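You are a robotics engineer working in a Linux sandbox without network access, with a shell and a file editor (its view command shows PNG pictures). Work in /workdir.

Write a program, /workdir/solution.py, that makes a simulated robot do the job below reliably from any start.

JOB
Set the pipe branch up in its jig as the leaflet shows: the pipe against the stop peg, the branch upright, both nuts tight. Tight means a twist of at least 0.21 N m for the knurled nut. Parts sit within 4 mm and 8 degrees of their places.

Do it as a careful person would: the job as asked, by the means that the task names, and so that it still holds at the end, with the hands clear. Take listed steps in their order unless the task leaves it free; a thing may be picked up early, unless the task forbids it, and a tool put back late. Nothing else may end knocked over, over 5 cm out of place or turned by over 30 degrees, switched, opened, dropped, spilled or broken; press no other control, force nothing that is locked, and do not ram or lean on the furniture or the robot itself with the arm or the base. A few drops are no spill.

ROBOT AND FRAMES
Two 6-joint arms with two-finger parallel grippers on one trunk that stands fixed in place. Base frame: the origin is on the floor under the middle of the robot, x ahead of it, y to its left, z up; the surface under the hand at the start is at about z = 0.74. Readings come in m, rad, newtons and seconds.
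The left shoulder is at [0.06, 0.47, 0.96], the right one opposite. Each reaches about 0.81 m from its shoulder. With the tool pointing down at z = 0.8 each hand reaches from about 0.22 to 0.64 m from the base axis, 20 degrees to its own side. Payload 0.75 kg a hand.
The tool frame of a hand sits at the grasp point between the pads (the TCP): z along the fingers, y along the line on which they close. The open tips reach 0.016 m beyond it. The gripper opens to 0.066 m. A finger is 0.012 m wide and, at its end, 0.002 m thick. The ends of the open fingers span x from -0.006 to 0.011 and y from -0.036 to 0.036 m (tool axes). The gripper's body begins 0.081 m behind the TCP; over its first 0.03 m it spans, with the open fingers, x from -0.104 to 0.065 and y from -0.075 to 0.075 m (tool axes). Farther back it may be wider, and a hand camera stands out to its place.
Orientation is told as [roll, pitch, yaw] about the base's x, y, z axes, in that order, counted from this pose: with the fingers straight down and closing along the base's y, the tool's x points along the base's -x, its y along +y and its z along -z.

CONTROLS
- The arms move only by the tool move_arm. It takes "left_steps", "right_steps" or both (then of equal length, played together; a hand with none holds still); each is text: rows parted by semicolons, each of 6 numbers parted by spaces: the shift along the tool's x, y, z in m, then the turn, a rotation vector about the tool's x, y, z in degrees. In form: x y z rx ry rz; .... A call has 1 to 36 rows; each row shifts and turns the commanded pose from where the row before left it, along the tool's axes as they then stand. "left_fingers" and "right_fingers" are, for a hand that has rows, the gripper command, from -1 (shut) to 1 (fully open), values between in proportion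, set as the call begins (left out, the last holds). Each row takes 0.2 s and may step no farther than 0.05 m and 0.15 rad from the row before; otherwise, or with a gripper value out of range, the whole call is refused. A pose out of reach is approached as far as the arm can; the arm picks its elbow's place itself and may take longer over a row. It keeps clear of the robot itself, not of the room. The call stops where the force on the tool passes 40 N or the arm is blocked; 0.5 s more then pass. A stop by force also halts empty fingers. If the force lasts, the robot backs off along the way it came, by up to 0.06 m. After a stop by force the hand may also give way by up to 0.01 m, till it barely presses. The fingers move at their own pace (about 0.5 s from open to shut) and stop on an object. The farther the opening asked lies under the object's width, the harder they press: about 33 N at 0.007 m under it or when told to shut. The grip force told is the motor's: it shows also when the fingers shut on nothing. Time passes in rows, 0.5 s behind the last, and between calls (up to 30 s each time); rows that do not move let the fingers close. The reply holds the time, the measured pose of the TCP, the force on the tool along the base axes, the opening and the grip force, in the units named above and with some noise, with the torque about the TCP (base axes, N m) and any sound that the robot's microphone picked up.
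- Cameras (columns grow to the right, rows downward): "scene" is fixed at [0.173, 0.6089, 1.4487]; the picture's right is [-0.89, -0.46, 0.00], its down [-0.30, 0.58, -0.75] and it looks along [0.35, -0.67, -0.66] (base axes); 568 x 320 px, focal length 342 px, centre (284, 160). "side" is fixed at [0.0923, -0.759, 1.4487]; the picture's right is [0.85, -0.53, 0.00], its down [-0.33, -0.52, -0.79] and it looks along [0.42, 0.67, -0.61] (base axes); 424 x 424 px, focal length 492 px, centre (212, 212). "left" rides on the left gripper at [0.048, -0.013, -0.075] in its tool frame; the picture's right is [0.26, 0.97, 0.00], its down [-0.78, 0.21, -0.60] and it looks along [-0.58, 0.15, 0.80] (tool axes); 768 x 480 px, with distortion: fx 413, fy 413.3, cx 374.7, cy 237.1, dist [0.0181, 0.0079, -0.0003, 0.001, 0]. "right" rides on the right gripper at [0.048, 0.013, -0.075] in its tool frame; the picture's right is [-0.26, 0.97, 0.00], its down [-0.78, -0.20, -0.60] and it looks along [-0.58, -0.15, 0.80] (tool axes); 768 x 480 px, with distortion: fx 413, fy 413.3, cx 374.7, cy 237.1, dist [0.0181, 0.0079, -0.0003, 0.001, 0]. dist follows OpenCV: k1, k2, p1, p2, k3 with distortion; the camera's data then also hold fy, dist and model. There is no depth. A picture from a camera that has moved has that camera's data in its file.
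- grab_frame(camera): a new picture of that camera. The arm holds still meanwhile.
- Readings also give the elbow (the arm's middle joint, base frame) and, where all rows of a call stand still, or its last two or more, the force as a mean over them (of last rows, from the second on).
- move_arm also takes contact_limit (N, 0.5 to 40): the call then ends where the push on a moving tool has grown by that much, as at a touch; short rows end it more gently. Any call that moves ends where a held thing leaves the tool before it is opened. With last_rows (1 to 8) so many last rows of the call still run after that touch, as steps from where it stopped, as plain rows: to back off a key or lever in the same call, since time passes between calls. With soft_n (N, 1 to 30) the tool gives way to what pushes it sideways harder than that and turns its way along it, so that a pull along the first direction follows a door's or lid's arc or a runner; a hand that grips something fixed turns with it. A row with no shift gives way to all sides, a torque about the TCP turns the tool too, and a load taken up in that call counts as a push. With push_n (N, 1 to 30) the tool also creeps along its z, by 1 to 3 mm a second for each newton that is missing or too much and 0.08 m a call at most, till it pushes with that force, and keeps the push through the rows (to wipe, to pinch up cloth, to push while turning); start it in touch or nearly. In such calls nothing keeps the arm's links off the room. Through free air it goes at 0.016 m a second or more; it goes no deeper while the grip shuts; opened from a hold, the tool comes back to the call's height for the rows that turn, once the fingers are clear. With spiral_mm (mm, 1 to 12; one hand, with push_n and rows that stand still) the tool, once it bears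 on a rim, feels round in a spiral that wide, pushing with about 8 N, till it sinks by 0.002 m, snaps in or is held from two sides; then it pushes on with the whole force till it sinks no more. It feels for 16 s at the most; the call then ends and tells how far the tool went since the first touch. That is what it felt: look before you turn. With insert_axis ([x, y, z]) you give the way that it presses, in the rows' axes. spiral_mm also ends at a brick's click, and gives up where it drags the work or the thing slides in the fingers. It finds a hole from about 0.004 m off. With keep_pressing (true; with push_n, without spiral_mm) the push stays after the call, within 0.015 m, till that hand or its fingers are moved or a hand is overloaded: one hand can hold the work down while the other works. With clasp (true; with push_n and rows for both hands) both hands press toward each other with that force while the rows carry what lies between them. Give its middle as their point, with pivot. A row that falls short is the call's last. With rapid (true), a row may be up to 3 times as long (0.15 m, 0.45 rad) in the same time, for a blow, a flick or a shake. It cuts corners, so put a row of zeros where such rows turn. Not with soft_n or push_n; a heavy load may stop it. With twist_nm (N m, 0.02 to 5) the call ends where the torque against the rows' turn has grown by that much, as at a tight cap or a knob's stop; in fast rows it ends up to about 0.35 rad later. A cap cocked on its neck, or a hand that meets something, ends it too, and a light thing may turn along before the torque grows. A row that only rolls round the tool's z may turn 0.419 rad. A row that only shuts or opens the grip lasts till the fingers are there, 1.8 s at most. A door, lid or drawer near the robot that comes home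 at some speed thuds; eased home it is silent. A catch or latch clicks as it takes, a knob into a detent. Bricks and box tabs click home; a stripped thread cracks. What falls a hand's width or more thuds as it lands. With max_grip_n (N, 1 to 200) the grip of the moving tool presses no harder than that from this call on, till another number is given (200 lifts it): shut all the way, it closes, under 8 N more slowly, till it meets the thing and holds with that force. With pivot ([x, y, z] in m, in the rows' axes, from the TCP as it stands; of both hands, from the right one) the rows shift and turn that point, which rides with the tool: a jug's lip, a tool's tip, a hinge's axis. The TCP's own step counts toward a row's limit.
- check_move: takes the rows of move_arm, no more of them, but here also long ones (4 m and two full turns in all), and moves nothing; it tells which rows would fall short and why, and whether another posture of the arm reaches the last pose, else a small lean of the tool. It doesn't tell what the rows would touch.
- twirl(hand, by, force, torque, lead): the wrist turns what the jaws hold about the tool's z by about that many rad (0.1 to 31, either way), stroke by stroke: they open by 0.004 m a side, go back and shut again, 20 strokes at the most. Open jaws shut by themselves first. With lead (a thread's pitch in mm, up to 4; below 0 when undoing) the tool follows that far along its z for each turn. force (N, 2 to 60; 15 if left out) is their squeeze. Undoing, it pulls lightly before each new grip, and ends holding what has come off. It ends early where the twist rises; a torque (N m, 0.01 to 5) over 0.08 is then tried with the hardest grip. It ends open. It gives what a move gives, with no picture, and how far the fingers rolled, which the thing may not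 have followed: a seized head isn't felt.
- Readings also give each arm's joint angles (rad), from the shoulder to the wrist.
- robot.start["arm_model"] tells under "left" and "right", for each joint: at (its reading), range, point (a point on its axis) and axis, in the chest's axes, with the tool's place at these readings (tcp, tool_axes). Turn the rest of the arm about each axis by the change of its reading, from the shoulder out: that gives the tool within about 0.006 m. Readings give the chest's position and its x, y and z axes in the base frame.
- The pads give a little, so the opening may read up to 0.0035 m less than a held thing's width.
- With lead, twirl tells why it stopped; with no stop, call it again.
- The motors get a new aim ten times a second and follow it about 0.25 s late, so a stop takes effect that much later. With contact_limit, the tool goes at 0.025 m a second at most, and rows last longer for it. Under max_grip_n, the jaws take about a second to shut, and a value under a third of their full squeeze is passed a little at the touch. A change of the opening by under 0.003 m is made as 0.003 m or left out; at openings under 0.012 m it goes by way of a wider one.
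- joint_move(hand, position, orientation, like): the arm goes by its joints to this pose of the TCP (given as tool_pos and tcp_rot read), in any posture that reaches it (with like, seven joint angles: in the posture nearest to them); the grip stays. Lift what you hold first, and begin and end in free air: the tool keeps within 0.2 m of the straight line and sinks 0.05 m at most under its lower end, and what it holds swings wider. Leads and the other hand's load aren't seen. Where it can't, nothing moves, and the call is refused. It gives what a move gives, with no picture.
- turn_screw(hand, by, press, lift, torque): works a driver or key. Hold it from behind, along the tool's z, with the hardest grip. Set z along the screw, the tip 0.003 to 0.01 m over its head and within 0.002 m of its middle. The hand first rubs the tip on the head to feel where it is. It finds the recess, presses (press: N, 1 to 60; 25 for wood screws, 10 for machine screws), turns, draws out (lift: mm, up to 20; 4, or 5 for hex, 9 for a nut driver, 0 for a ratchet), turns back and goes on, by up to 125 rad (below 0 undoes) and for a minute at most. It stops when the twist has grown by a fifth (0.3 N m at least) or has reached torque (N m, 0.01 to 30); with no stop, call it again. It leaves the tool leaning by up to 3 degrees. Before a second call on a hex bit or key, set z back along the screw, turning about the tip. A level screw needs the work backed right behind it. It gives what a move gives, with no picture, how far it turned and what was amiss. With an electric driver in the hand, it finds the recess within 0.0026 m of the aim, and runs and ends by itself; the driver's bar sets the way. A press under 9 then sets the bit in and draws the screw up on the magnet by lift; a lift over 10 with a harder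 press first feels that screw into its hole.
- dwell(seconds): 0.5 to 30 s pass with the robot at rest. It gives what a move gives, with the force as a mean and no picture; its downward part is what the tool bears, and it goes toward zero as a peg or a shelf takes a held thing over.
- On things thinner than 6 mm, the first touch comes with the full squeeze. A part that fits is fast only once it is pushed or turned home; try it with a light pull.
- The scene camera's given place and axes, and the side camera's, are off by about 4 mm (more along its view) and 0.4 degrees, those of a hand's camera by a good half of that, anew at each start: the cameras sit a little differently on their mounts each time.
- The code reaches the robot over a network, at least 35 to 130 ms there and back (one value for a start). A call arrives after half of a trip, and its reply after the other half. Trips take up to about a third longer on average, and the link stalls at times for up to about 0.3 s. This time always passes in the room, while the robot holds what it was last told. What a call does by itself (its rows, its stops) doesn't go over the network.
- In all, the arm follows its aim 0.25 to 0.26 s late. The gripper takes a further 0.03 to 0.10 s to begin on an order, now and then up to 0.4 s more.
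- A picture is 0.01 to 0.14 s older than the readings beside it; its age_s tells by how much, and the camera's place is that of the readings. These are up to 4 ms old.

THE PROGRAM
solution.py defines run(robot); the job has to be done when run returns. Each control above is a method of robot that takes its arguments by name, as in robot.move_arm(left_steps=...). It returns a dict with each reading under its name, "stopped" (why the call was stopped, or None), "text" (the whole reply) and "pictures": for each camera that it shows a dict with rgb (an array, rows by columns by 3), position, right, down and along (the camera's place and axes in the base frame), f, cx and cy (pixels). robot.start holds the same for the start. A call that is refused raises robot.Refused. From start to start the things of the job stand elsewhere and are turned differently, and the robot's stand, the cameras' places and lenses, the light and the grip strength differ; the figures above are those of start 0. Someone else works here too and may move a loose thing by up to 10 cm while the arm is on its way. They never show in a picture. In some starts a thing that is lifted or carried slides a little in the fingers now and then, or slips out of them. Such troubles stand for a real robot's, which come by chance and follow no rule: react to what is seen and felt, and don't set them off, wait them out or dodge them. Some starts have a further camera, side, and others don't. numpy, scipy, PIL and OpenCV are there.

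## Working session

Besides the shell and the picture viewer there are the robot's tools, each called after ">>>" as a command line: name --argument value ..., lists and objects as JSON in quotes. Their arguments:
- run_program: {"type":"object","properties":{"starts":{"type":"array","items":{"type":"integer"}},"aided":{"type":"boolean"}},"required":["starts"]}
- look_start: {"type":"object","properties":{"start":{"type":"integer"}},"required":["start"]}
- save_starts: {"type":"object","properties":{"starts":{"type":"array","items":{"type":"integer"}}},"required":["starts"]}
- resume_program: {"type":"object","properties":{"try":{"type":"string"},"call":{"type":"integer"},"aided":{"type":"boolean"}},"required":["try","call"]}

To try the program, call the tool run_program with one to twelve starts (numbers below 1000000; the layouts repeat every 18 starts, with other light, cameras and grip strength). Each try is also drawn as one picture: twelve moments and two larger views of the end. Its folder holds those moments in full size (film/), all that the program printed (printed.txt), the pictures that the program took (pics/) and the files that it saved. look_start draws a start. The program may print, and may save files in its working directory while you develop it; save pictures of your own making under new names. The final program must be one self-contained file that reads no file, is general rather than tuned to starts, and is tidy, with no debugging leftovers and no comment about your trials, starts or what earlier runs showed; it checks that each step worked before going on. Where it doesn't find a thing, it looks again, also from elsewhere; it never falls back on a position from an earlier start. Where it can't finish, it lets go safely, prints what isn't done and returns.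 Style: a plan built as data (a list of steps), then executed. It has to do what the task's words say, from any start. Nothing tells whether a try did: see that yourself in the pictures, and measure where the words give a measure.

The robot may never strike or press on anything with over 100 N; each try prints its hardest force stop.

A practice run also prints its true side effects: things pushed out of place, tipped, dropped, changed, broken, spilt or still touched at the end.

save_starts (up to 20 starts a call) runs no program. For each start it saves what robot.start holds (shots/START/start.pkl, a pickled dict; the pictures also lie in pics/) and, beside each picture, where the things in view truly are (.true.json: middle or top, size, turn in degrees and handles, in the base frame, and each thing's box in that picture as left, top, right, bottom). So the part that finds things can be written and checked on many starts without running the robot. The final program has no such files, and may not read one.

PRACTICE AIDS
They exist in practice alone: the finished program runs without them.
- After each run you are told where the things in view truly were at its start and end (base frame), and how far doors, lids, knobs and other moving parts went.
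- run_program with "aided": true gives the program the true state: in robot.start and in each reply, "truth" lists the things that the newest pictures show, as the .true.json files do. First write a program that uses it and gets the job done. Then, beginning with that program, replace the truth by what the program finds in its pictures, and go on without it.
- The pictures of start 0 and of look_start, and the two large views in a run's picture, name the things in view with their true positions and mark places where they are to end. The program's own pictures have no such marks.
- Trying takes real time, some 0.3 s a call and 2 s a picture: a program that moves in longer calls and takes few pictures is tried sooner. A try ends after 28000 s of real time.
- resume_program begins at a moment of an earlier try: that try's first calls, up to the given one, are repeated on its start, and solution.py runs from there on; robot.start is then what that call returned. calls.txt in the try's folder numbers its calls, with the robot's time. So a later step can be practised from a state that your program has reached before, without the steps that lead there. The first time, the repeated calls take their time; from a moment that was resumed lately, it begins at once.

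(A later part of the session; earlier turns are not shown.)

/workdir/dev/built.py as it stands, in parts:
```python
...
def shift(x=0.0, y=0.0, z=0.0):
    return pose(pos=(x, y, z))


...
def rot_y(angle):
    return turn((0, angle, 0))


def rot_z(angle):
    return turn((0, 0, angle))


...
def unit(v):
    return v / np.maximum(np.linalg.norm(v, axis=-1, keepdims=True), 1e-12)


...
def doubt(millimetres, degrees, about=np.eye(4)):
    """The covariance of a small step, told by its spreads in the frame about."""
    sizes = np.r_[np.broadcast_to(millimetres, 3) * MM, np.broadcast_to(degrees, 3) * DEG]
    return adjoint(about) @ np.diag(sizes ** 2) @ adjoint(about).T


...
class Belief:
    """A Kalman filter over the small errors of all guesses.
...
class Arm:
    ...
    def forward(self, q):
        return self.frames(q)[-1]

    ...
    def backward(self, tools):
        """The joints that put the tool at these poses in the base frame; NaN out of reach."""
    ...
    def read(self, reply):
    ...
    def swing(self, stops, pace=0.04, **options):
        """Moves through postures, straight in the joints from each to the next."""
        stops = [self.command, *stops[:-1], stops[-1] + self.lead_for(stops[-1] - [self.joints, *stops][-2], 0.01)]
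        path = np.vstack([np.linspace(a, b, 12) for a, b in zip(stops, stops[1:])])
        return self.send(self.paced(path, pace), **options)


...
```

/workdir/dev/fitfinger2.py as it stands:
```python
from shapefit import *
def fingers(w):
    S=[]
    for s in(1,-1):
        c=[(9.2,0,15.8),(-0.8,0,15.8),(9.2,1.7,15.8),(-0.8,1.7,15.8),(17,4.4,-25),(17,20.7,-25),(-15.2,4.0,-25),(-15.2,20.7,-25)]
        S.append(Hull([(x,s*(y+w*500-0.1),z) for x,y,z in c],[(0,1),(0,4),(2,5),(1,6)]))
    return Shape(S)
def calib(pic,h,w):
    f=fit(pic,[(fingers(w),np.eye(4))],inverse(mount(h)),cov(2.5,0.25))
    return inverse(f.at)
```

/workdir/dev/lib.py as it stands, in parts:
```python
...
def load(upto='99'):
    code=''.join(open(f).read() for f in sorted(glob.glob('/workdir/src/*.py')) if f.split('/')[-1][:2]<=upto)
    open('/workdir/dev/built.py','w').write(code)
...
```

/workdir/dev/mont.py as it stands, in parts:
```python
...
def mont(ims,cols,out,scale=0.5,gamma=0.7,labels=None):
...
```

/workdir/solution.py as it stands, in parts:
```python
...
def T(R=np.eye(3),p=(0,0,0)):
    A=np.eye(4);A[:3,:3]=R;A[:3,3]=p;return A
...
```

View /workdir/start0/pics/000_scene.png

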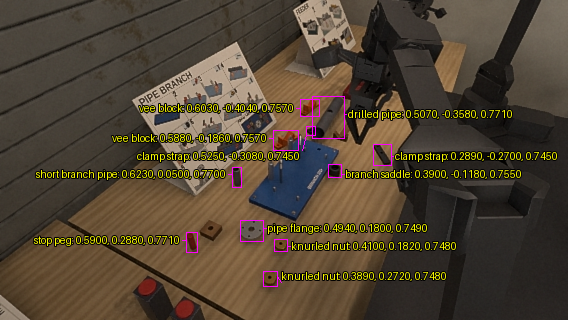

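View /workdir/start0/pics/000_side.png

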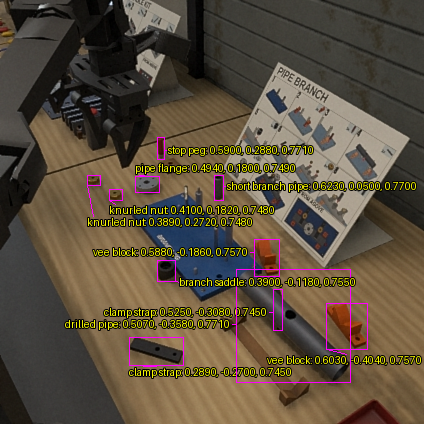

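```bash
cd /workdir && ls runs v shots | head -150; cat shots/0/pics/000_scene.true.json | head -c 3000; cat dev/pm.py | head -60
```

```text
runs:
002_start1
003_start0
004_start0
004_start1
005_start0
006_start0
006_start2
006_start3
007_start12
007_start2
007_start8
008_start12
008_start8
009_start8
010_start8
011_start0

shots:
0
1
10
11
12
13
14
15
16
17
2
3
4
5
6
7
8
9

v:
a.png
b.png
scene0.png
scene1.png
side0.png
side1.png
{"time_s": 0.0, "things": [{"name": "vee block", "centre": [0.588, -0.186, 0.757], "size": [0.024, 0.092, 0.034], "yaw": 160.0, "tilt": 0, "foot_top_z": [0.74, 0.774], "box": [273, 130, 298, 150]}, {"name": "clamp strap", "centre": [0.525, -0.308, 0.745], "size": [0.022, 0.091, 0.01], "yaw": -27.0, "tilt": 0, "foot_top_z": [0.74, 0.75], "box": [306, 126, 315, 135]}, {"name": "vee block", "centre": [0.603, -0.404, 0.757], "size": [0.024, 0.092, 0.034], "yaw": 170.0, "tilt": 0, "foot_top_z": [0.74, 0.774], "box": [300, 99, 319, 116]}, {"name": "clamp strap", "centre": [0.289, -0.27, 0.745], "size": [0.022, 0.091, 0.01], "yaw": -141.0, "tilt": 0, "foot_top_z": [0.74, 0.75], "box": [373, 144, 391, 165]}, {"name": "drilled pipe", "centre": [0.507, -0.358, 0.771], "size": [0.24, 0.042, 0.042], "yaw": -85.0, "tilt": 5, "foot_top_z": [0.739, 0.802], "box": [312, 96, 344, 138]}, {"name": "stop peg", "centre": [0.59, 0.288, 0.771], "size": [0.016, 0.016, 0.062], "yaw": -12.0, "tilt": 0, "foot_top_z": [0.74, 0.802], "box": [186, 232, 197, 252]}, {"name": "branch saddle", "centre": [0.39, -0.118, 0.755], "size": [0.034, 0.034, 0.03], "yaw": -84.0, "tilt": 0, "foot_top_z": [0.74, 0.77], "box": [328, 164, 341, 177]}, {"name": "short branch pipe", "centre": [0.623, 0.05, 0.77], "size": [0.021, 0.021, 0.06], "yaw": -110.0, "tilt": 0, "foot_top_z": [0.74, 0.8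], "box": [232, 167, 241, 187]}, {"name": "pipe flange", "centre": [0.494, 0.18, 0.749], "size": [0.058, 0.058, 0.018], "yaw": -118.0, "tilt": 0, "foot_top_z": [0.74, 0.758], "box": [240, 220, 263, 241]}, {"name": "knurled nut", "centre": [0.41, 0.182, 0.748], "size": [0.03, 0.03, 0.016], "yaw": -35.0, "tilt": 0, "foot_top_z": [0.74, 0.756], "box": [274, 239, 287, 251]}, {"name": "knurled nut", "centre": [0.389, 0.272, 0.748], "size": [0.03, 0.03, 0.016], "yaw": 98.0, "tilt": 0, "foot_top_z": [0.74, 0.756], "box": [263, 271, 277, 286]}]}# parametric models for fitting
from shapefit import *
import fitfinger2 as F
def finger_solids(w):
    tip=[(9.2,0,15.8),(-0.8,0,15.8),(9.2,1.7,15.8),(-0.8,1.7,15.8),(19.9,6,-40),(19.9,27.7,-40),(-20.5,5.5,-40),(-20.5,27.7,-40)]
    a=np.linspace(0,2*np.pi,12,endpoint=False)
    bul=[(18.3+10.3*np.cos(t),y,-49.6+10.3*np.sin(t)) for t in a for y in(5.8,26)]
    base=[(x,y,z) for x in(-26,21) for y in(6,26) for z in(-40,-80)]
    return [Hull([(x,s*(y+w*500),z) for x,y,z in c]) for s in(1,-1) for c in(tip,bul,base)]
def loadlog(f):
    L=pickle.load(open(f'/workdir/runs/{f}/log.pkl','rb'));n=int(f.split('start')[1])
    s=pickle.load(open(f'/workdir/shots/{n}/start.pkl','rb'));M={};out=[]
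    for h in('left','right'):
        H=np.linalg.inv(cov(2.5,0.25));b=np.zeros(6);g=inverse(mount(h))
        for d,w in [(s['pictures'][h],0.066)]+[(l[3],l[2][h+'_gripper_width']) for l in L if l[0]==h][:8]:
            if w<0.02: continue
            ft=fit(Picture(d),[(F.fingers(w),np.eye(4))],g,cov(2.5,0.25));H+=ft.info;b+=ft.pull
        M[h]=inverse(g@nudge(np.linalg.solve(H,b)))
    for l in L:
        h=l[0];pic=Picture(l[3]);w=l[2][h+'_gripper_width'];pic.cover(finger_solids(w),inverse(M[h]))
        out.append(dict(pic=pic,h=h,M=M[h],tool=toolpose(l[2],h),q=np.delete(l[2][h+'_joint angles'],2),cmd=l[1],truth=l[4],name=l[5] if len(l)>5 else None,r=l[2],start=n))
    return out
JIG=dict(hx=74,hy=160,th=15,bx=62.5,by=148.5,br=5,bh=2,px=-14.5,py=-133,pr=6,ax=-14,dx=37.5,dy=102,dr=4,dh=11,dt=13.5,dr2=2.5,sx=23.5,sy=62.5,sr=4,sh=90,st=92,sr2=2.5,tx=56.5,tr=8,tz=63.6,nr=3,nh=75,nt=77,nr2=2)
def jig(p,a=None):
    S=[brick(-p['hx'],p['hx'],-p['hy'],p['hy'],-p['th'],0)]
    for s in(1,-1):
        for t in(1,-1):
            S.append(rod(p['br'],0,p['bh'],at_mm(t*p['bx'],s*p['by']),rings=[2]))
            S.append(Lathe([(0,0),(p['dr'],0),(p['dr'],p['dh']),(p['dr2'],p['dt']),(0,p['dt'])],at_mm(p['ax']+t*p['dx'],s*p['dy']),rings=[1,3]))
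        S.append(Lathe([(0,0),(p['sr'],0),(p['sr'],p['sh']),(p['sr2'],p['st']),(0,p['st'])],at_mm(p['sx'],s*p['sy']),rings=[1,3]))
        S.append(Lathe([(0,0),(p['tr'],0),(p['tr'],p['tz']),(p['nr'],p['tz']),(p['nr'],p['nh']),(p['nr2'],p['nt']),(0,p['nt'])],at_mm(p['tx'],s*p['sy']),rings=[1,2,5]))
    return Shape(S,[rod(p['pr'],-15,0,at_mm(p['px'],p['py']),rings=[2])])
OFF={0:(0,0),2:(.05,.05),3:(.05,.05),8:(.05,.05),12:(0,.05)}
def plate(n): return shift(0.486+OFF[n][0],-0.06+OFF[n][1],0.755)
JIG=dict(hx=74.2,hy=160.1,th=16,bx=61.9,by=147.8,br=5.45,bh=1.1,px=-14.3,py=-132.9,pr=6,ax=-14.3,dx=37.1,dy=101.3,dr=4,dh=12.7,dt=15.7,dr2=2.7,sx=23.0,sy=62.0,sr=4,sh=92,st=94.1,sr2=3.1,tx=56,tr=8.1,tz=64.2,nr=3.1,nh=75.5,nt=78.4,nr2=1.55)
def plate(n): return shift(0.486+OFF[n][0],-0.06+OFF[n][1],0.756)
JIG=dict(hx=72,hy=155,th=15.5,bx=60,by=143,br=5.3,bh=1.1,px=-13.9,py=-128.6,pr=5.8,ax=-13.9,dx=36,dy=98,dr=3.9,dh=12.3,dt=15.2,dr2=2.6,sx=22.2,sy=60,sr=3.9,sh=89,st=91.1,sr2=3.0,tx=54.2,tr=7.9,tz=62.1,nr=3.0,nh=73,nt=75.9,nr2=1.5)
def vee(p,a=None):
    b,H,t,v,e=p['b'],p['H'],p['t'],p['v'],p['e']
    body=Prism([(-b,0),(b,0),(b,H),(t,H),(0,v),(-t,H),(-b,H)],p['w'])
    ears=[brick(s*p['L'] if s<0 else b,-b if s<0 else p['L'],-p['ew']/2,p['ew']/2,0,e) for s in(1,-1)]
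    return Shape([body]+ears,[rod(p['r'],0,e,at_mm(s*p['hx'])) for s in(1,-1)])
VEE=dict(b=26,H=34,t=23,v=11.5,e=9,w=24,L=46,ew=22,r=4.6,hx=36)
def strap(p,a=None):
    return Shape([brick(-p['L'],p['L'],-p['w'],p['w'],0,p['H'])],[rod(p['r1'],0,p['H'],at_mm(p['x1'])),rod(p['r2'],0,p['H'],at_mm(p['x2']))])
STRAP=dict(L=45.5,w=11,H=10,r1=4.8,x1=3,r2=3.7,x2=35)
def pipe(p,a=None):
    tube=Lathe([(p['ri'],-p['L']),(p['r'],-p['L']),(p['r'],p['L']),(p['ri'],p['L'])],rot_y(np.pi/2))
    h=p['h']*MM
    rims=[loop_points(lambda a,R=R*MM:np.c_[h*np.cos(a),h*np.sin(a),np.sqrt(R*R-(h*np.sin(a))**2)],h) for R in(p['r'],)]
    return Shape([tube],[],rims)
PIPE=dict(L=120,r=21,ri=18,h=10)
def peg(p,a=None): return Shape([Lathe([(0,0),(p['r0'],0),(p['rs'],p['c']),(p['rs'],p['hs']),(p['r'],p['hs']),(p['r'],p['H']),(0,p['H'])],rings=[1,2,4,5])])
PEG=dict(r0=4,c=2,rs=5.4,hs=14,r=8,H=62)
def branch(p,a=None): return Shape([Lathe([(p['ri'],0),(p['r0'],0),(p['r'],p['c']),(p['r'],p['H']-p['c2']),(p['r1'],p['H']),(p['ri'],p['H'])])])
BRANCH=dict(ri=8,r0=9.3,r1=9.3,r=10.5,c=2,c2=2,H=60)
def nut(p,a=None): return Shape([Lathe([(p['ri'],0),(p['rc'],0),(p['rc'],p['hc']),(p['r'],p['hc']),(p['r'],p['H']),(p['ri'],p['H'])])])
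NUT=dict(ri=4,rc=9,hc=5,r=15,H=16)
def flange(p,a=None):
    return Shape([Lathe([(p['rs'],0),(p['rh'],0),(p['rh'],p['hh']),(p['r'],p['hh']),(p['r'],p['H']),(p['ri'],p['H']),(p['ri'],p['hs']),(p['rs'],p['hs'])])],
```

```bash
cd /workdir && ls runs/003_start0 runs/003_start0/pics runs/002_start1/pics runs/005_start0/pics runs/006_start0/pics | head -120; cat dev/e1.py; cat runs/011_start0/calls.txt | head -5; python -c "
import pickle
s=pickle.load(open('shots/0/start.pkl','rb'))
print(s.keys())
print(s['text'][:1500])
"
```

```text
runs/002_start1/pics:
000_left.json
000_left.png
000_right.json
000_right.png
000_scene.json
000_scene.png
000_side.json
000_side.png

runs/003_start0:
calls.txt
film
film.png
pics
printed.txt
solution.py

runs/003_start0/pics:
000_left.json
000_left.png
000_right.json
000_right.png
000_scene.json
000_scene.png
000_side.json
000_side.png
003_right.json
003_right.png
006_right.json
006_right.png
008_right.json
008_right.png
010_right.json
010_right.png
012_right.json
012_right.png
014_right.json
014_right.png
017_right.json
017_right.png
019_right.json
019_right.png
021_right.json
021_right.png
024_right.json
024_right.png

runs/005_start0/pics:
000_left.json
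000_left.png
000_right.json
000_right.png
000_scene.json
000_scene.png
000_side.json
000_side.png

runs/006_start0/pics:
000_left.json
000_left.png
000_right.json
000_right.png
000_scene.json
000_scene.png
000_side.json
000_side.png
005_right.json
005_right.png
007_right.json
007_right.png
009_right.json
009_right.png
012_right.json
012_right.png
014_right.json
014_right.png
016_right.json
016_right.png
019_right.json
019_right.png
021_right.json
021_right.png
023_right.json
023_right.png
026_right.json
026_right.png
028_right.json
028_right.png
031_right.json
031_right.png
033_right.json
033_right.png
036_right.json
036_right.png
038_right.json
038_right.png
041_right.json
041_right.png
045_left.json
045_left.png
047_left.json
047_left.png
050_left.json
050_left.png
053_left.json
053_left.png
056_left.json
056_left.png
058_left.json
058_left.png
061_left.json
061_left.png
063_left.json
063_left.png
065_left.json
065_left.png
068_left.json
068_left.png
070_left.json
import pickle
def run(robot):
    log=[]
    h='right';cmd=pose(robot.start,h)
    P=E([0.33,-0.25,0.92])
    r=robot.move_arm(right_steps=rows(cmd,P))
    def do(row,n,tag):
        r=robot.move_arm(right_steps='; '.join([' '.join('%.6f'%v for v in row)]*n))
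        log.append((tag,row,n,{a:b for a,b in r.items() if a not in('pictures','truth')}))
    do([0,0,0,0,0,0],3,'zero')
    for k,vals in((1,(0.00004,0.00014,0.00016,0.0004,-0.0006)),(5,(0.004,0.04,0.14,0.16,-0.3)),(2,(0.00004,0.00014,-0.00016))):
        for v in vals:
            row=[0]*6;row[k]=v
            for i in range(2): do(row,36,'acc')
    for k,v in((1,0.0002),(5,0.1),(2,0.0002),(3,0.1)):
        row=[0]*6;row[k]=v*25;do(row,1,'big')
        for i in range(25):
            row=[0]*6;row[k]=v;do(row,1,'stair%d'%k)
    pickle.dump(log,open('log.pkl','wb'))
1 1.8 s move_arm
2 3.0 s move_arm
3 10.7 s move_arm
4 18.5 s move_arm
5 26.3 s move_arm
dict_keys(['stopped', 'text', 'time', 'left_tool_pos', 'left_tcp_rot', 'left_force', 'left_moment', 'left_gripper_width', 'left_finger_force', 'left_joint angles', 'left_elbow', 'right_tool_pos', 'right_tcp_rot', 'right_force', 'right_moment', 'right_gripper_width', 'right_finger_force', 'right_joint angles', 'right_elbow', 'chest position', 'chest axes', 'pictures', 'arm_model'])
time: 0.0
left_tool_pos: [0.2791, 0.0786, 1.0773]
left_tcp_rot: [0.012, 0.005, 0.0]
left_force: [-0.8, 0.4, 0.8]
left_moment: [-0.02, 0.0, 0.0]
left_gripper_width: 0.066
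left_finger_force: 0.1
left_joint angles: [1.059, 0.34, 0.0, 1.051, 0.0, 1.765, 1.059]
left_elbow: [0.1359, 0.3342, 1.2229]
right_tool_pos: [0.2812, -0.2149, 1.1243]
right_tcp_rot: [-0.005, 0.002, 0.002]
right_force: [0.7, -0.4, -0.5]
right_moment: [0.0, -0.01, 0.0]
right_gripper_width: 0.066
right_finger_force: 0.1
right_joint angles: [0.857, -0.047, 0.0, 1.412, -0.002, 1.784, 0.853]
right_elbow: [0.09, -0.4358, 1.2619]
chest position: [0.0, -0.0, 0.9599]
chest axes: [[1.0, 0.0004, 0.0], [-0.0004, 1.0, 0.0], [0.0, 0.0, 1.0]]
```

```bash
cd /workdir && export OMP_NUM_THREADS=1 && python -c "
import sys;sys.path.insert(0,'dev')
from mont import *
import glob
fs=sorted(glob.glob('runs/003_start0/pics/0*_right.png'))[1:]
mont([cv2.imread(f)[:,:,::-1] for f in fs],4,'v/a.png',0.4,labels=[f[-13:] for f in fs])
"
```

```text
(no output)
```

View /workdir/v/a.png

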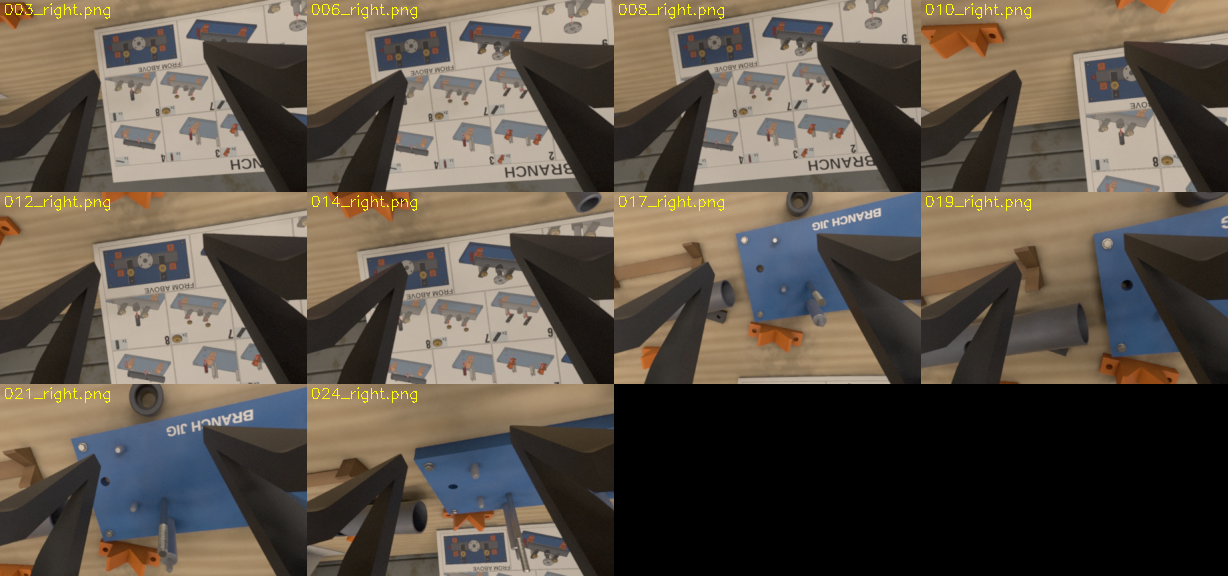

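```bash
cd /workdir && export OMP_NUM_THREADS=1 && python -c "
import sys;sys.path.insert(0,'dev')
from mont import *
a=cv2.imread('runs/003_start0/pics/008_right.png')[30:460,130:768,::-1][::-1,::-1]
mont([a],1,'v/a.png',2.2)
"
```

```text
(no output)
```

View /workdir/v/a.png

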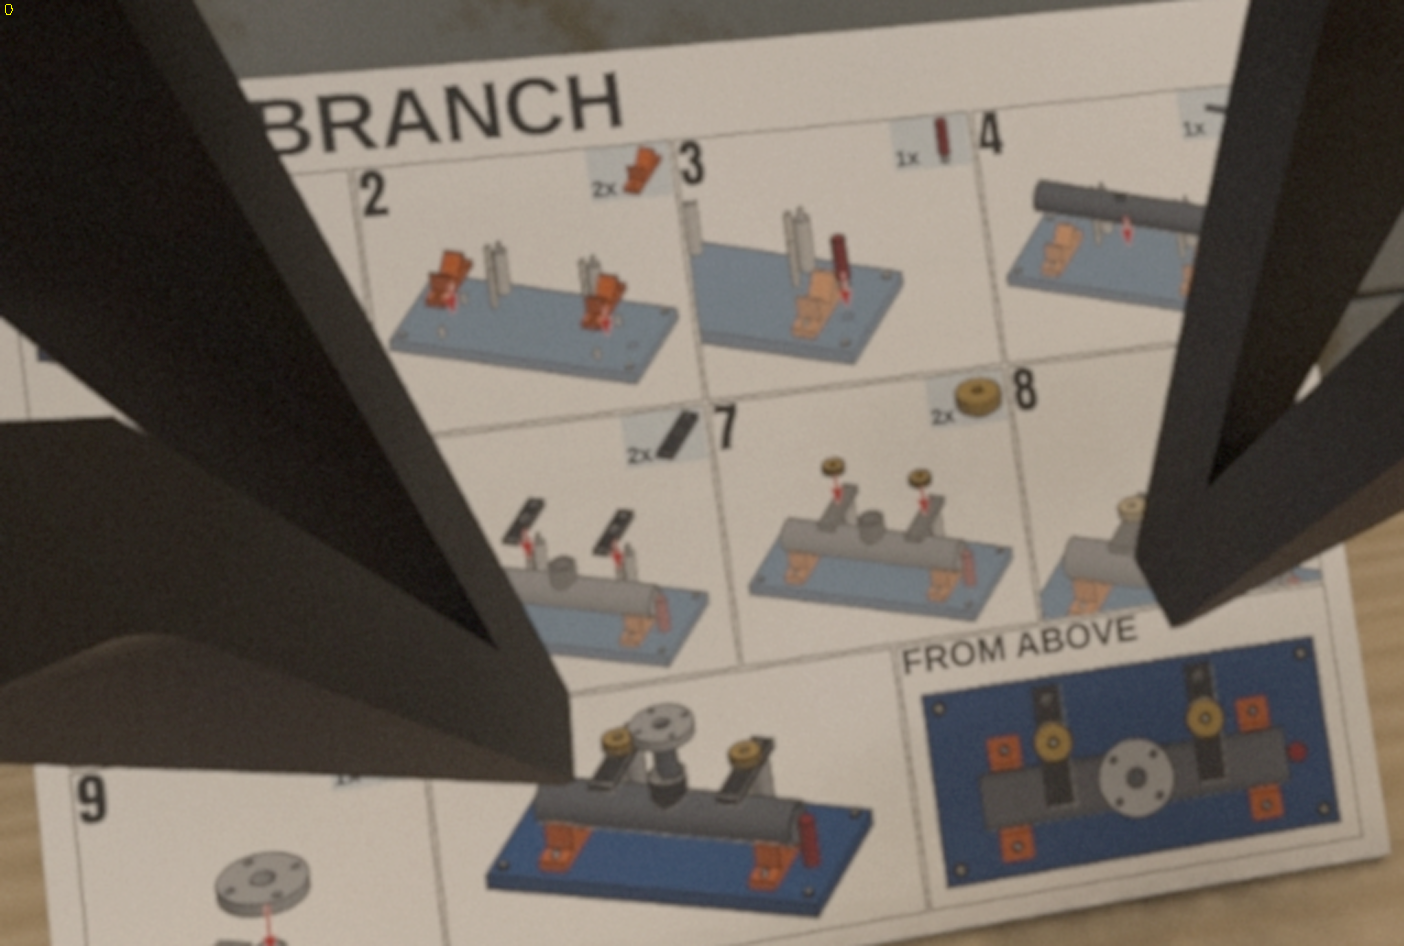

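```bash
cd /workdir && df -h . | tail -1 && cat runs/006_start0/pics/005_right.json && cat > dev/mk.py <<'E'
#!/usr/bin/env python
"""mk.py [extra files...] [-u NN]: builds solution.py from src (up to NN) plus extra dev files"""
import sys,glob
a=sys.argv[1:];upto='99'
if '-u' in a:
    k=a.index('-u');upto=a[k+1];a=a[:k]+a[k+2:]
code=''.join(open(f).read() for f in sorted(glob.glob('/workdir/src/*.py')) if f.split('/')[-1][:2]<=upto)
for f in a: code+='\n\n'+open(f).read()
open('/workdir/solution.py','w').write(code)
compile(code,'solution.py','exec')
print(len(code.splitlines()),'lines')
E
cat > dev/e2.py <<'E'
import pickle
def perch(arm, radius, waist, roll=0, z=1.08, tilt=0):
    tool = shift(*arm.shoulder[:2], z) @ rot_z(arm.sign*waist*DEG) @ shift(radius) @ rot_y(-tilt*DEG) @ TOOL_DOWN @ rot_z(arm.sign*roll*DEG)
    return arm.backward(tool)
def run(robot):
    belief = Belief()
    base = belief.add(shift(-0.49, 0.03, -0.74), doubt([30,30,3],[.3,.3,3]))
    arms = [Arm(robot, n, belief, base) for n in ("left", "right")]
    for arm in arms:
        arm.swing([perch(arm, 0.2, 0, z=1.1)])
    log=[]
    for arm in arms:
        for r,w,roll,z,t in SURVEY:
            q=perch(arm,r,w,roll,z,t)
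            print(arm.name,r,w,roll,q.round(2))
            arm.swing([q])
            robot.dwell(seconds=0.5)
            p=robot.grab_frame(camera=arm.name)
            print('  ',((arm.joints-q)*1000).round(0))
            log.append((arm.name,arm.opening,p['pictures'][arm.name],p.get('truth')))
        arm.swing([perch(arm, 0.2, 0, z=1.1)])
    pickle.dump(log,open('log.pkl','wb'))
SURVEY=[(0.25,42,0,1.08,0),(0.45,48,0,1.08,-5),(0.47,28,-25,1.08,-5),(0.45,5,50,1.08,-5),(0.42,0,-10,1.08,-5),(0.22,12,0,1.08,0),(0.3,70,10,1.08,0)]
E
python dev/mk.py dev/e2.py && export OMP_NUM_THREADS=1 && python - <<'E'
import sys,pickle;sys.path.insert(0,'.')
from solution import *
class R: start=pickle.load(open('shots/0/start.pkl','rb'))
b=Belief();base=b.add(np.eye(4),doubt(1,1))
a=Arm(R,'right',b,base)
print(perch(a,0.2,0,z=1.1).round(2))
for s in SURVEY:
    q=perch(a,*s);T=a.forward(q);C=T@a.told_mount
    print(s,q.round(2),C[:3,3].round(2),C[:3,2].round(2))
E
```

```text
/dev/vda        252G  1.9G   80G   3% /
{"position": [0.3913, -0.2534, 1.0059], "right": [0.3788, 0.7658, 0.5196], "down": [0.808, -0.5474, 0.2178], "along": [0.4513, 0.3373, -0.8262], "f": 413.0, "cx": 374.7, "cy": 237.1, "fy": 413.3, "dist": [0.0181, 0.0079, -0.0003, 0.001, 0], "model": "radial", "age_s": 0.051}875 lines
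[ 0.   -0.51  1.92  0.    1.74  0.  ]
(0.25, 42, 0, 1.08, 0) [ 0.73 -0.36  1.87  0.    1.63 -0.  ] [ 0.2  -0.32  1.15] [ 0.53  0.27 -0.8 ]
(0.45, 48, 0, 1.08, -5) [ 0.84  0.41  0.93 -0.    1.89 -0.  ] [ 0.33 -0.16  1.16] [ 0.45  0.27 -0.85]
(0.47, 28, -25, 1.08, -5) [ 0.49  0.52  0.75 -0.    1.96 -0.44] [ 0.44 -0.28  1.16] [ 0.4   0.33 -0.85]
(0.45, 5, 50, 1.08, -5) [0.09 0.41 0.93 0.   1.89 0.87] [ 0.49 -0.39  1.16] [ 0.23 -0.52 -0.82]
(0.42, 0, -10, 1.08, -5) [ 0.    0.28  1.13  0.    1.82 -0.17] [ 0.44 -0.47  1.16] [ 0.52 -0.05 -0.85]
(0.22, 12, 0, 1.08, 0) [ 0.21 -0.46  1.95  0.    1.65 -0.  ] [ 0.23 -0.42  1.15] [ 0.59 -0.03 -0.8 ]
(0.3, 70, 10, 1.08, 0) [ 1.22 -0.19  1.72  0.    1.62  0.17] [ 0.13 -0.22  1.15] [ 0.42  0.42 -0.8 ]
```

>>> run_program --starts '[0]' --aided true

```text
start 0: the program ran to its end; ended at 61 s after 46 calls; force stops 0; side effects: none; picture: runs/012_start0/film.png
truly, at the start (base frame, m): vee block middle [0.588, -0.186, 0.757], turned 160.0 degrees; clamp strap middle [0.525, -0.308, 0.745], turned -27.0 degrees; vee block middle [0.603, -0.404, 0.757], turned 170.0 degrees; clamp strap middle [0.289, -0.27, 0.745], turned -141.0 degrees; drilled pipe middle [0.507, -0.358, 0.771], turned -85.0 degrees; stop peg middle [0.59, 0.288, 0.771], turned -12.0 degrees; branch saddle middle [0.39, -0.118, 0.755], turned -84.0 degrees; short branch pipe middle [0.623, 0.05, 0.77], turned -110.0 degrees; pipe flange middle [0.494, 0.18, 0.749], turned -118.0 degrees; knurled nut middle [0.41, 0.182, 0.748], turned -35.0 degrees; knurled nut middle [0.389, 0.272, 0.748], turned 98.0 degrees
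truly, at the end (base frame, m): vee block middle [0.588, -0.186, 0.757], turned 160.0 degrees; clamp strap middle [0.525, -0.308, 0.745], turned -27.0 degrees; vee block middle [0.603, -0.404, 0.757], turned 170.0 degrees; clamp strap middle [0.289, -0.27, 0.745], turned -141.0 degrees; drilled pipe middle [0.507, -0.358, 0.771], turned -85.0 degrees; stop peg middle [0.59, 0.288, 0.771], turned -12.0 degrees; branch saddle middle [0.39, -0.118, 0.755], turned -84.0 degrees; short branch pipe middle [0.623, 0.05, 0.77], turned -110.0 degrees; pipe flange middle [0.494, 0.18, 0.749], turned -118.0 degrees; knurled nut middle [0.41, 0.182, 0.748], turned -35.0 degrees; knurled nut middle [0.389, 0.272, 0.748], turned 98.0 degrees; square tube leg middle [0.465, 0.44, 0.795], turned -90.0 degrees; short apron middle [0.52, 0.514, 0.769], turned 0.0 degrees; cross rib middle [0.52, 0.548, 0.769], turned 0.0 degrees; square tube leg middle [0.555, 0.44, 0.795], turned -90.0 degrees; short apron middle [0.52, 0.582, 0.769], turned 0.0 degrees
left 0.25 42 0 [ 0.73 -0.36  1.87 -0.    1.63 -0.  ]
   [  4. -19.  12.  -9. -10.   3.]
left 0.45 48 0 [ 0.84  0.41  0.93 -0.    1.89 -0.  ]
   [12.  5. -3. -7. -3.  7.]
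left 0.47 28 -25 [ 0.49  0.52  0.75 -0.    1.96 -0.44]
   [-6.  4.  4.  9. -2. -2.]
left 0.45 5 50 [0.09 0.41 0.93 0.   1.89 0.87]
   [-10.   8.  13.   5. -12.  -7.]
left 0.42 0 -10 [-0.    0.28  1.13 -0.    1.82 -0.17]
   [-14.   4.   0.   2.  -1. -12.]
left 0.22 12 0 [ 0.21 -0.46  1.95 -0.    1.65 -0.  ]
   [-12. -18.   1.  -2.  -4. -14.]
left 0.3 70 10 [ 1.22 -0.19  1.72 -0.    1.62  0.17]
   [ 22. -23.  18. -21.  -8.  20.]
right 0.25 42 0 [ 0.73 -0.36  1.87  0.    1.63 -0.  ]
   [ -2. -16.   7. -10.   3.   0.]
right 0.45 48 0 [ 0.84  0.41  0.93 -0.    1.89 -0.  ]
   [ 5.  3.  6. -5. -1.  2.]
right 0.47 28 -25 [ 0.49  0.52  0.75 -0.    1.96 -0.44]
   [-2.  5. -8.  3.  0. -4.]
right 0.45 5 50 [0.09 0.41 0.93 0.   1.89 0.87]
   [ -5.  19. -10.  10.   6.  -4.]
right 0.42 0 -10 [ 0.    0.28  1.13  0.    1.82 -0.17]
   [-7. -3.  4.  2. -5. -1.]
right 0.22 12 0 [ 0.21 -0.46  1.95  0.    1.65 -0.  ]
   [ -8. -19.   1.  -3.   1.  -5.]
right 0.3 70 10 [ 1.22 -0.19  1.72  0.    1.62  0.17]
   [ 15. -18.  14. -17.  -4.  12.]
```

```bash
cd /workdir && export OMP_NUM_THREADS=1 && python -c "
import sys,pickle;sys.path.insert(0,'dev')
from mont import *
L=pickle.load(open('runs/012_start0/log.pkl','rb'))
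mont([l[2]['rgb'] for l in L],4,'v/a.png',0.5,1.0,labels=[l[0]+str(k) for k,l in enumerate(L)])
"
```

```text
(no output)
```

View /workdir/v/a.png

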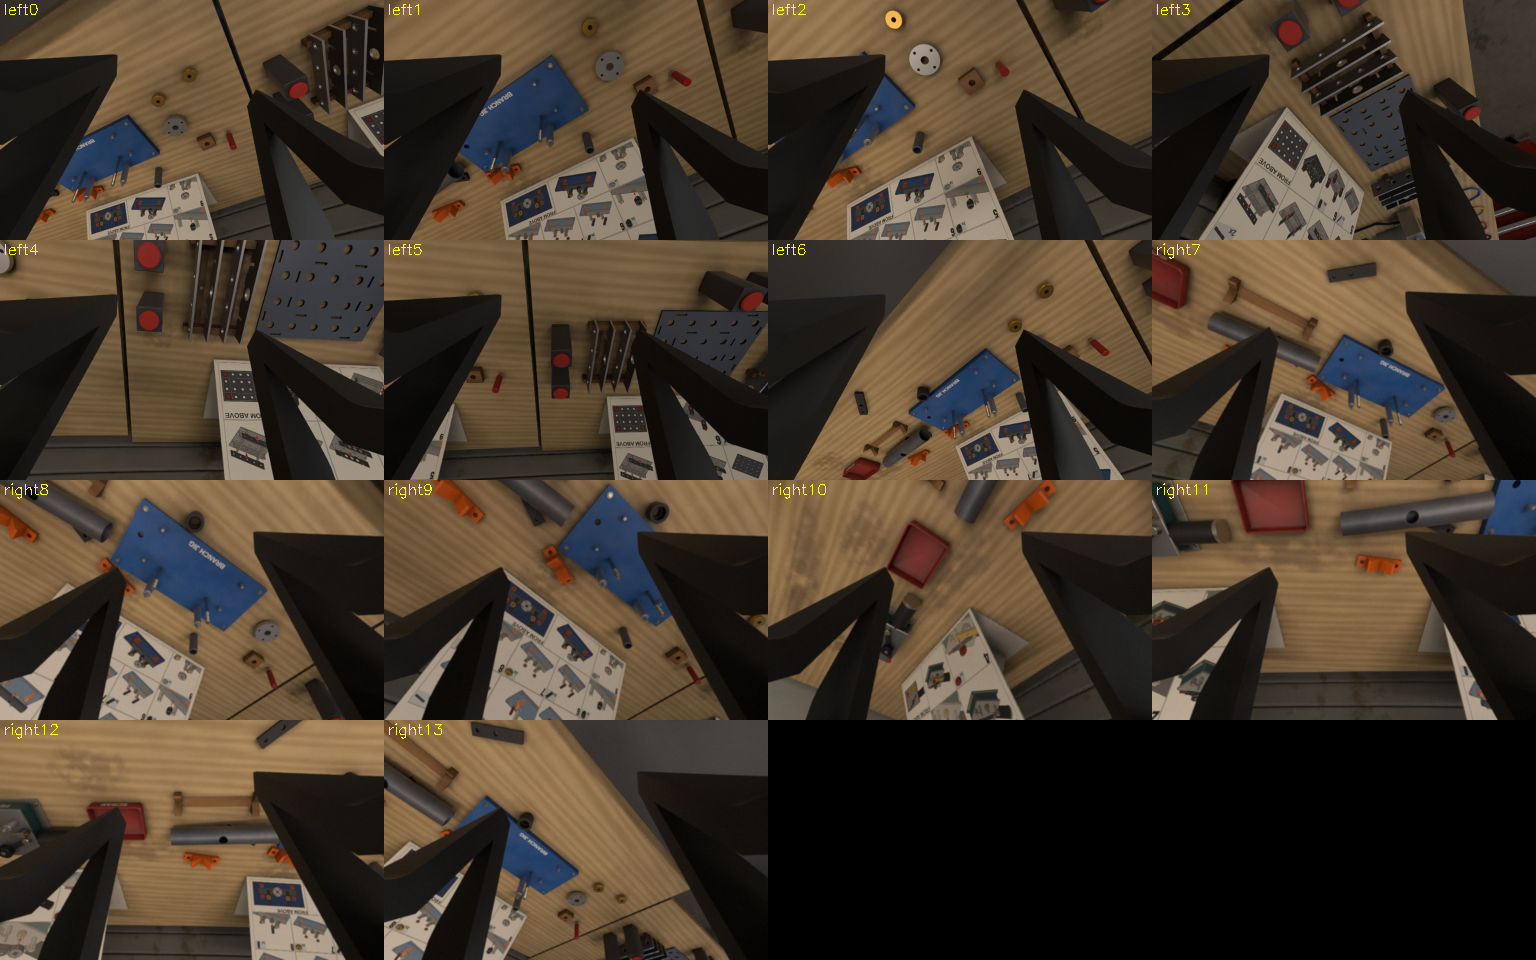

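```bash
cd /workdir && cat > dev/e2.py <<'E'
import pickle
SIGHT = unit(np.array([-0.36, 0, 1]))
def perch(arm, radius, waist, roll=0, z=1.08, tilt=0):
    tool = shift(*arm.shoulder[:2], z) @ rot_z(arm.sign*waist*DEG) @ shift(radius) @ rot_y(-tilt*DEG) @ TOOL_DOWN @ rot_z(arm.sign*roll*DEG)
    return arm.backward(tool)
def overlook(arm, target, distance):
    cam = arm.told_mount
    spot = cam[:3,3] + distance*(cam[:3,:3] @ unit(np.array([0,-0.27,1])))
    az = np.arctan2(*(target-arm.shoulder)[1::-1])
    for tilt in range(-20,50,4):
        tool = shift(*target) @ rot_z(az) @ rot_y(-tilt*DEG) @ TOOL_DOWN @ shift(*-spot)
        q = arm.backward(tool)
        if np.nan_to_num(np.minimum(q - JOINTS_LOW, JOINTS_HIGH - q).min(), nan=-1)>0.05: return q,tilt
def run(robot):
    belief = Belief()
    base = belief.add(shift(-0.49, 0.03, -0.74), doubt([30,30,3],[.3,.3,3]))
    arms = [Arm(robot, n, belief, base) for n in ("left", "right")]
    for arm in arms:
        arm.swing([perch(arm, 0.2, 0, z=1.1)])
    log=[]
    for arm in arms:
        for x,y in SURVEY:
            q,t=overlook(arm,np.array([x,-arm.sign*y,0.74]),0.43)
            arm.swing([q])
            robot.dwell(seconds=0.5)
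            p=robot.grab_frame(camera=arm.name)
            log.append((arm.name,arm.opening,p['pictures'][arm.name],p.get('truth')))
        arm.swing([perch(arm, 0.2, 0, z=1.1)])
    pickle.dump(log,open('log.pkl','wb'))
SURVEY=[(0.34,0.42),(0.58,0.42),(0.62,0.2),(0.36,0.2),(0.36,0.0),(0.55,0.0)]
E
python dev/mk.py dev/e2.py && export OMP_NUM_THREADS=1 && python - <<'E'
import sys,pickle;sys.path.insert(0,'.')
from solution import *
class R: start=pickle.load(open('shots/0/start.pkl','rb'))
b=Belief();base=b.add(np.eye(4),doubt(1,1))
a=Arm(R,'right',b,base)
for x,y in SURVEY:
    q,t=overlook(a,np.array([x,-y,.74]),0.43);T=a.forward(q);C=T@a.told_mount
    print(x,y,t,q.round(2),C[:3,3].round(2),T[:3,3].round(2))
E
```

```text
882 lines
0.34 0.42 -20 [0.25 0.02 1.51 0.03 1.96 0.08] [ 0.33 -0.38  1.17] [ 0.35 -0.39  1.08]
0.58 0.42 -8 [0.15 0.54 0.73 0.01 2.01 0.06] [ 0.48 -0.39  1.16] [ 0.52 -0.4   1.08]
0.62 0.2 4 [ 0.51  0.46  0.93 -0.    1.68  0.06] [ 0.44 -0.24  1.13] [ 0.49 -0.23  1.06]
0.36 0.2 -16 [0.8  0.32 1.08 0.02 2.01 0.07] [ 0.31 -0.19  1.17] [ 0.33 -0.19  1.08]
0.36 0.0 -4 [1.06 0.52 0.78 0.   1.91 0.06] [ 0.26 -0.08  1.15] [ 0.29 -0.05  1.07]
0.55 0.0 8 [ 0.82  0.56  0.81 -0.01  1.64  0.05] [ 0.37 -0.11  1.12] [ 0.42 -0.08  1.05]
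```

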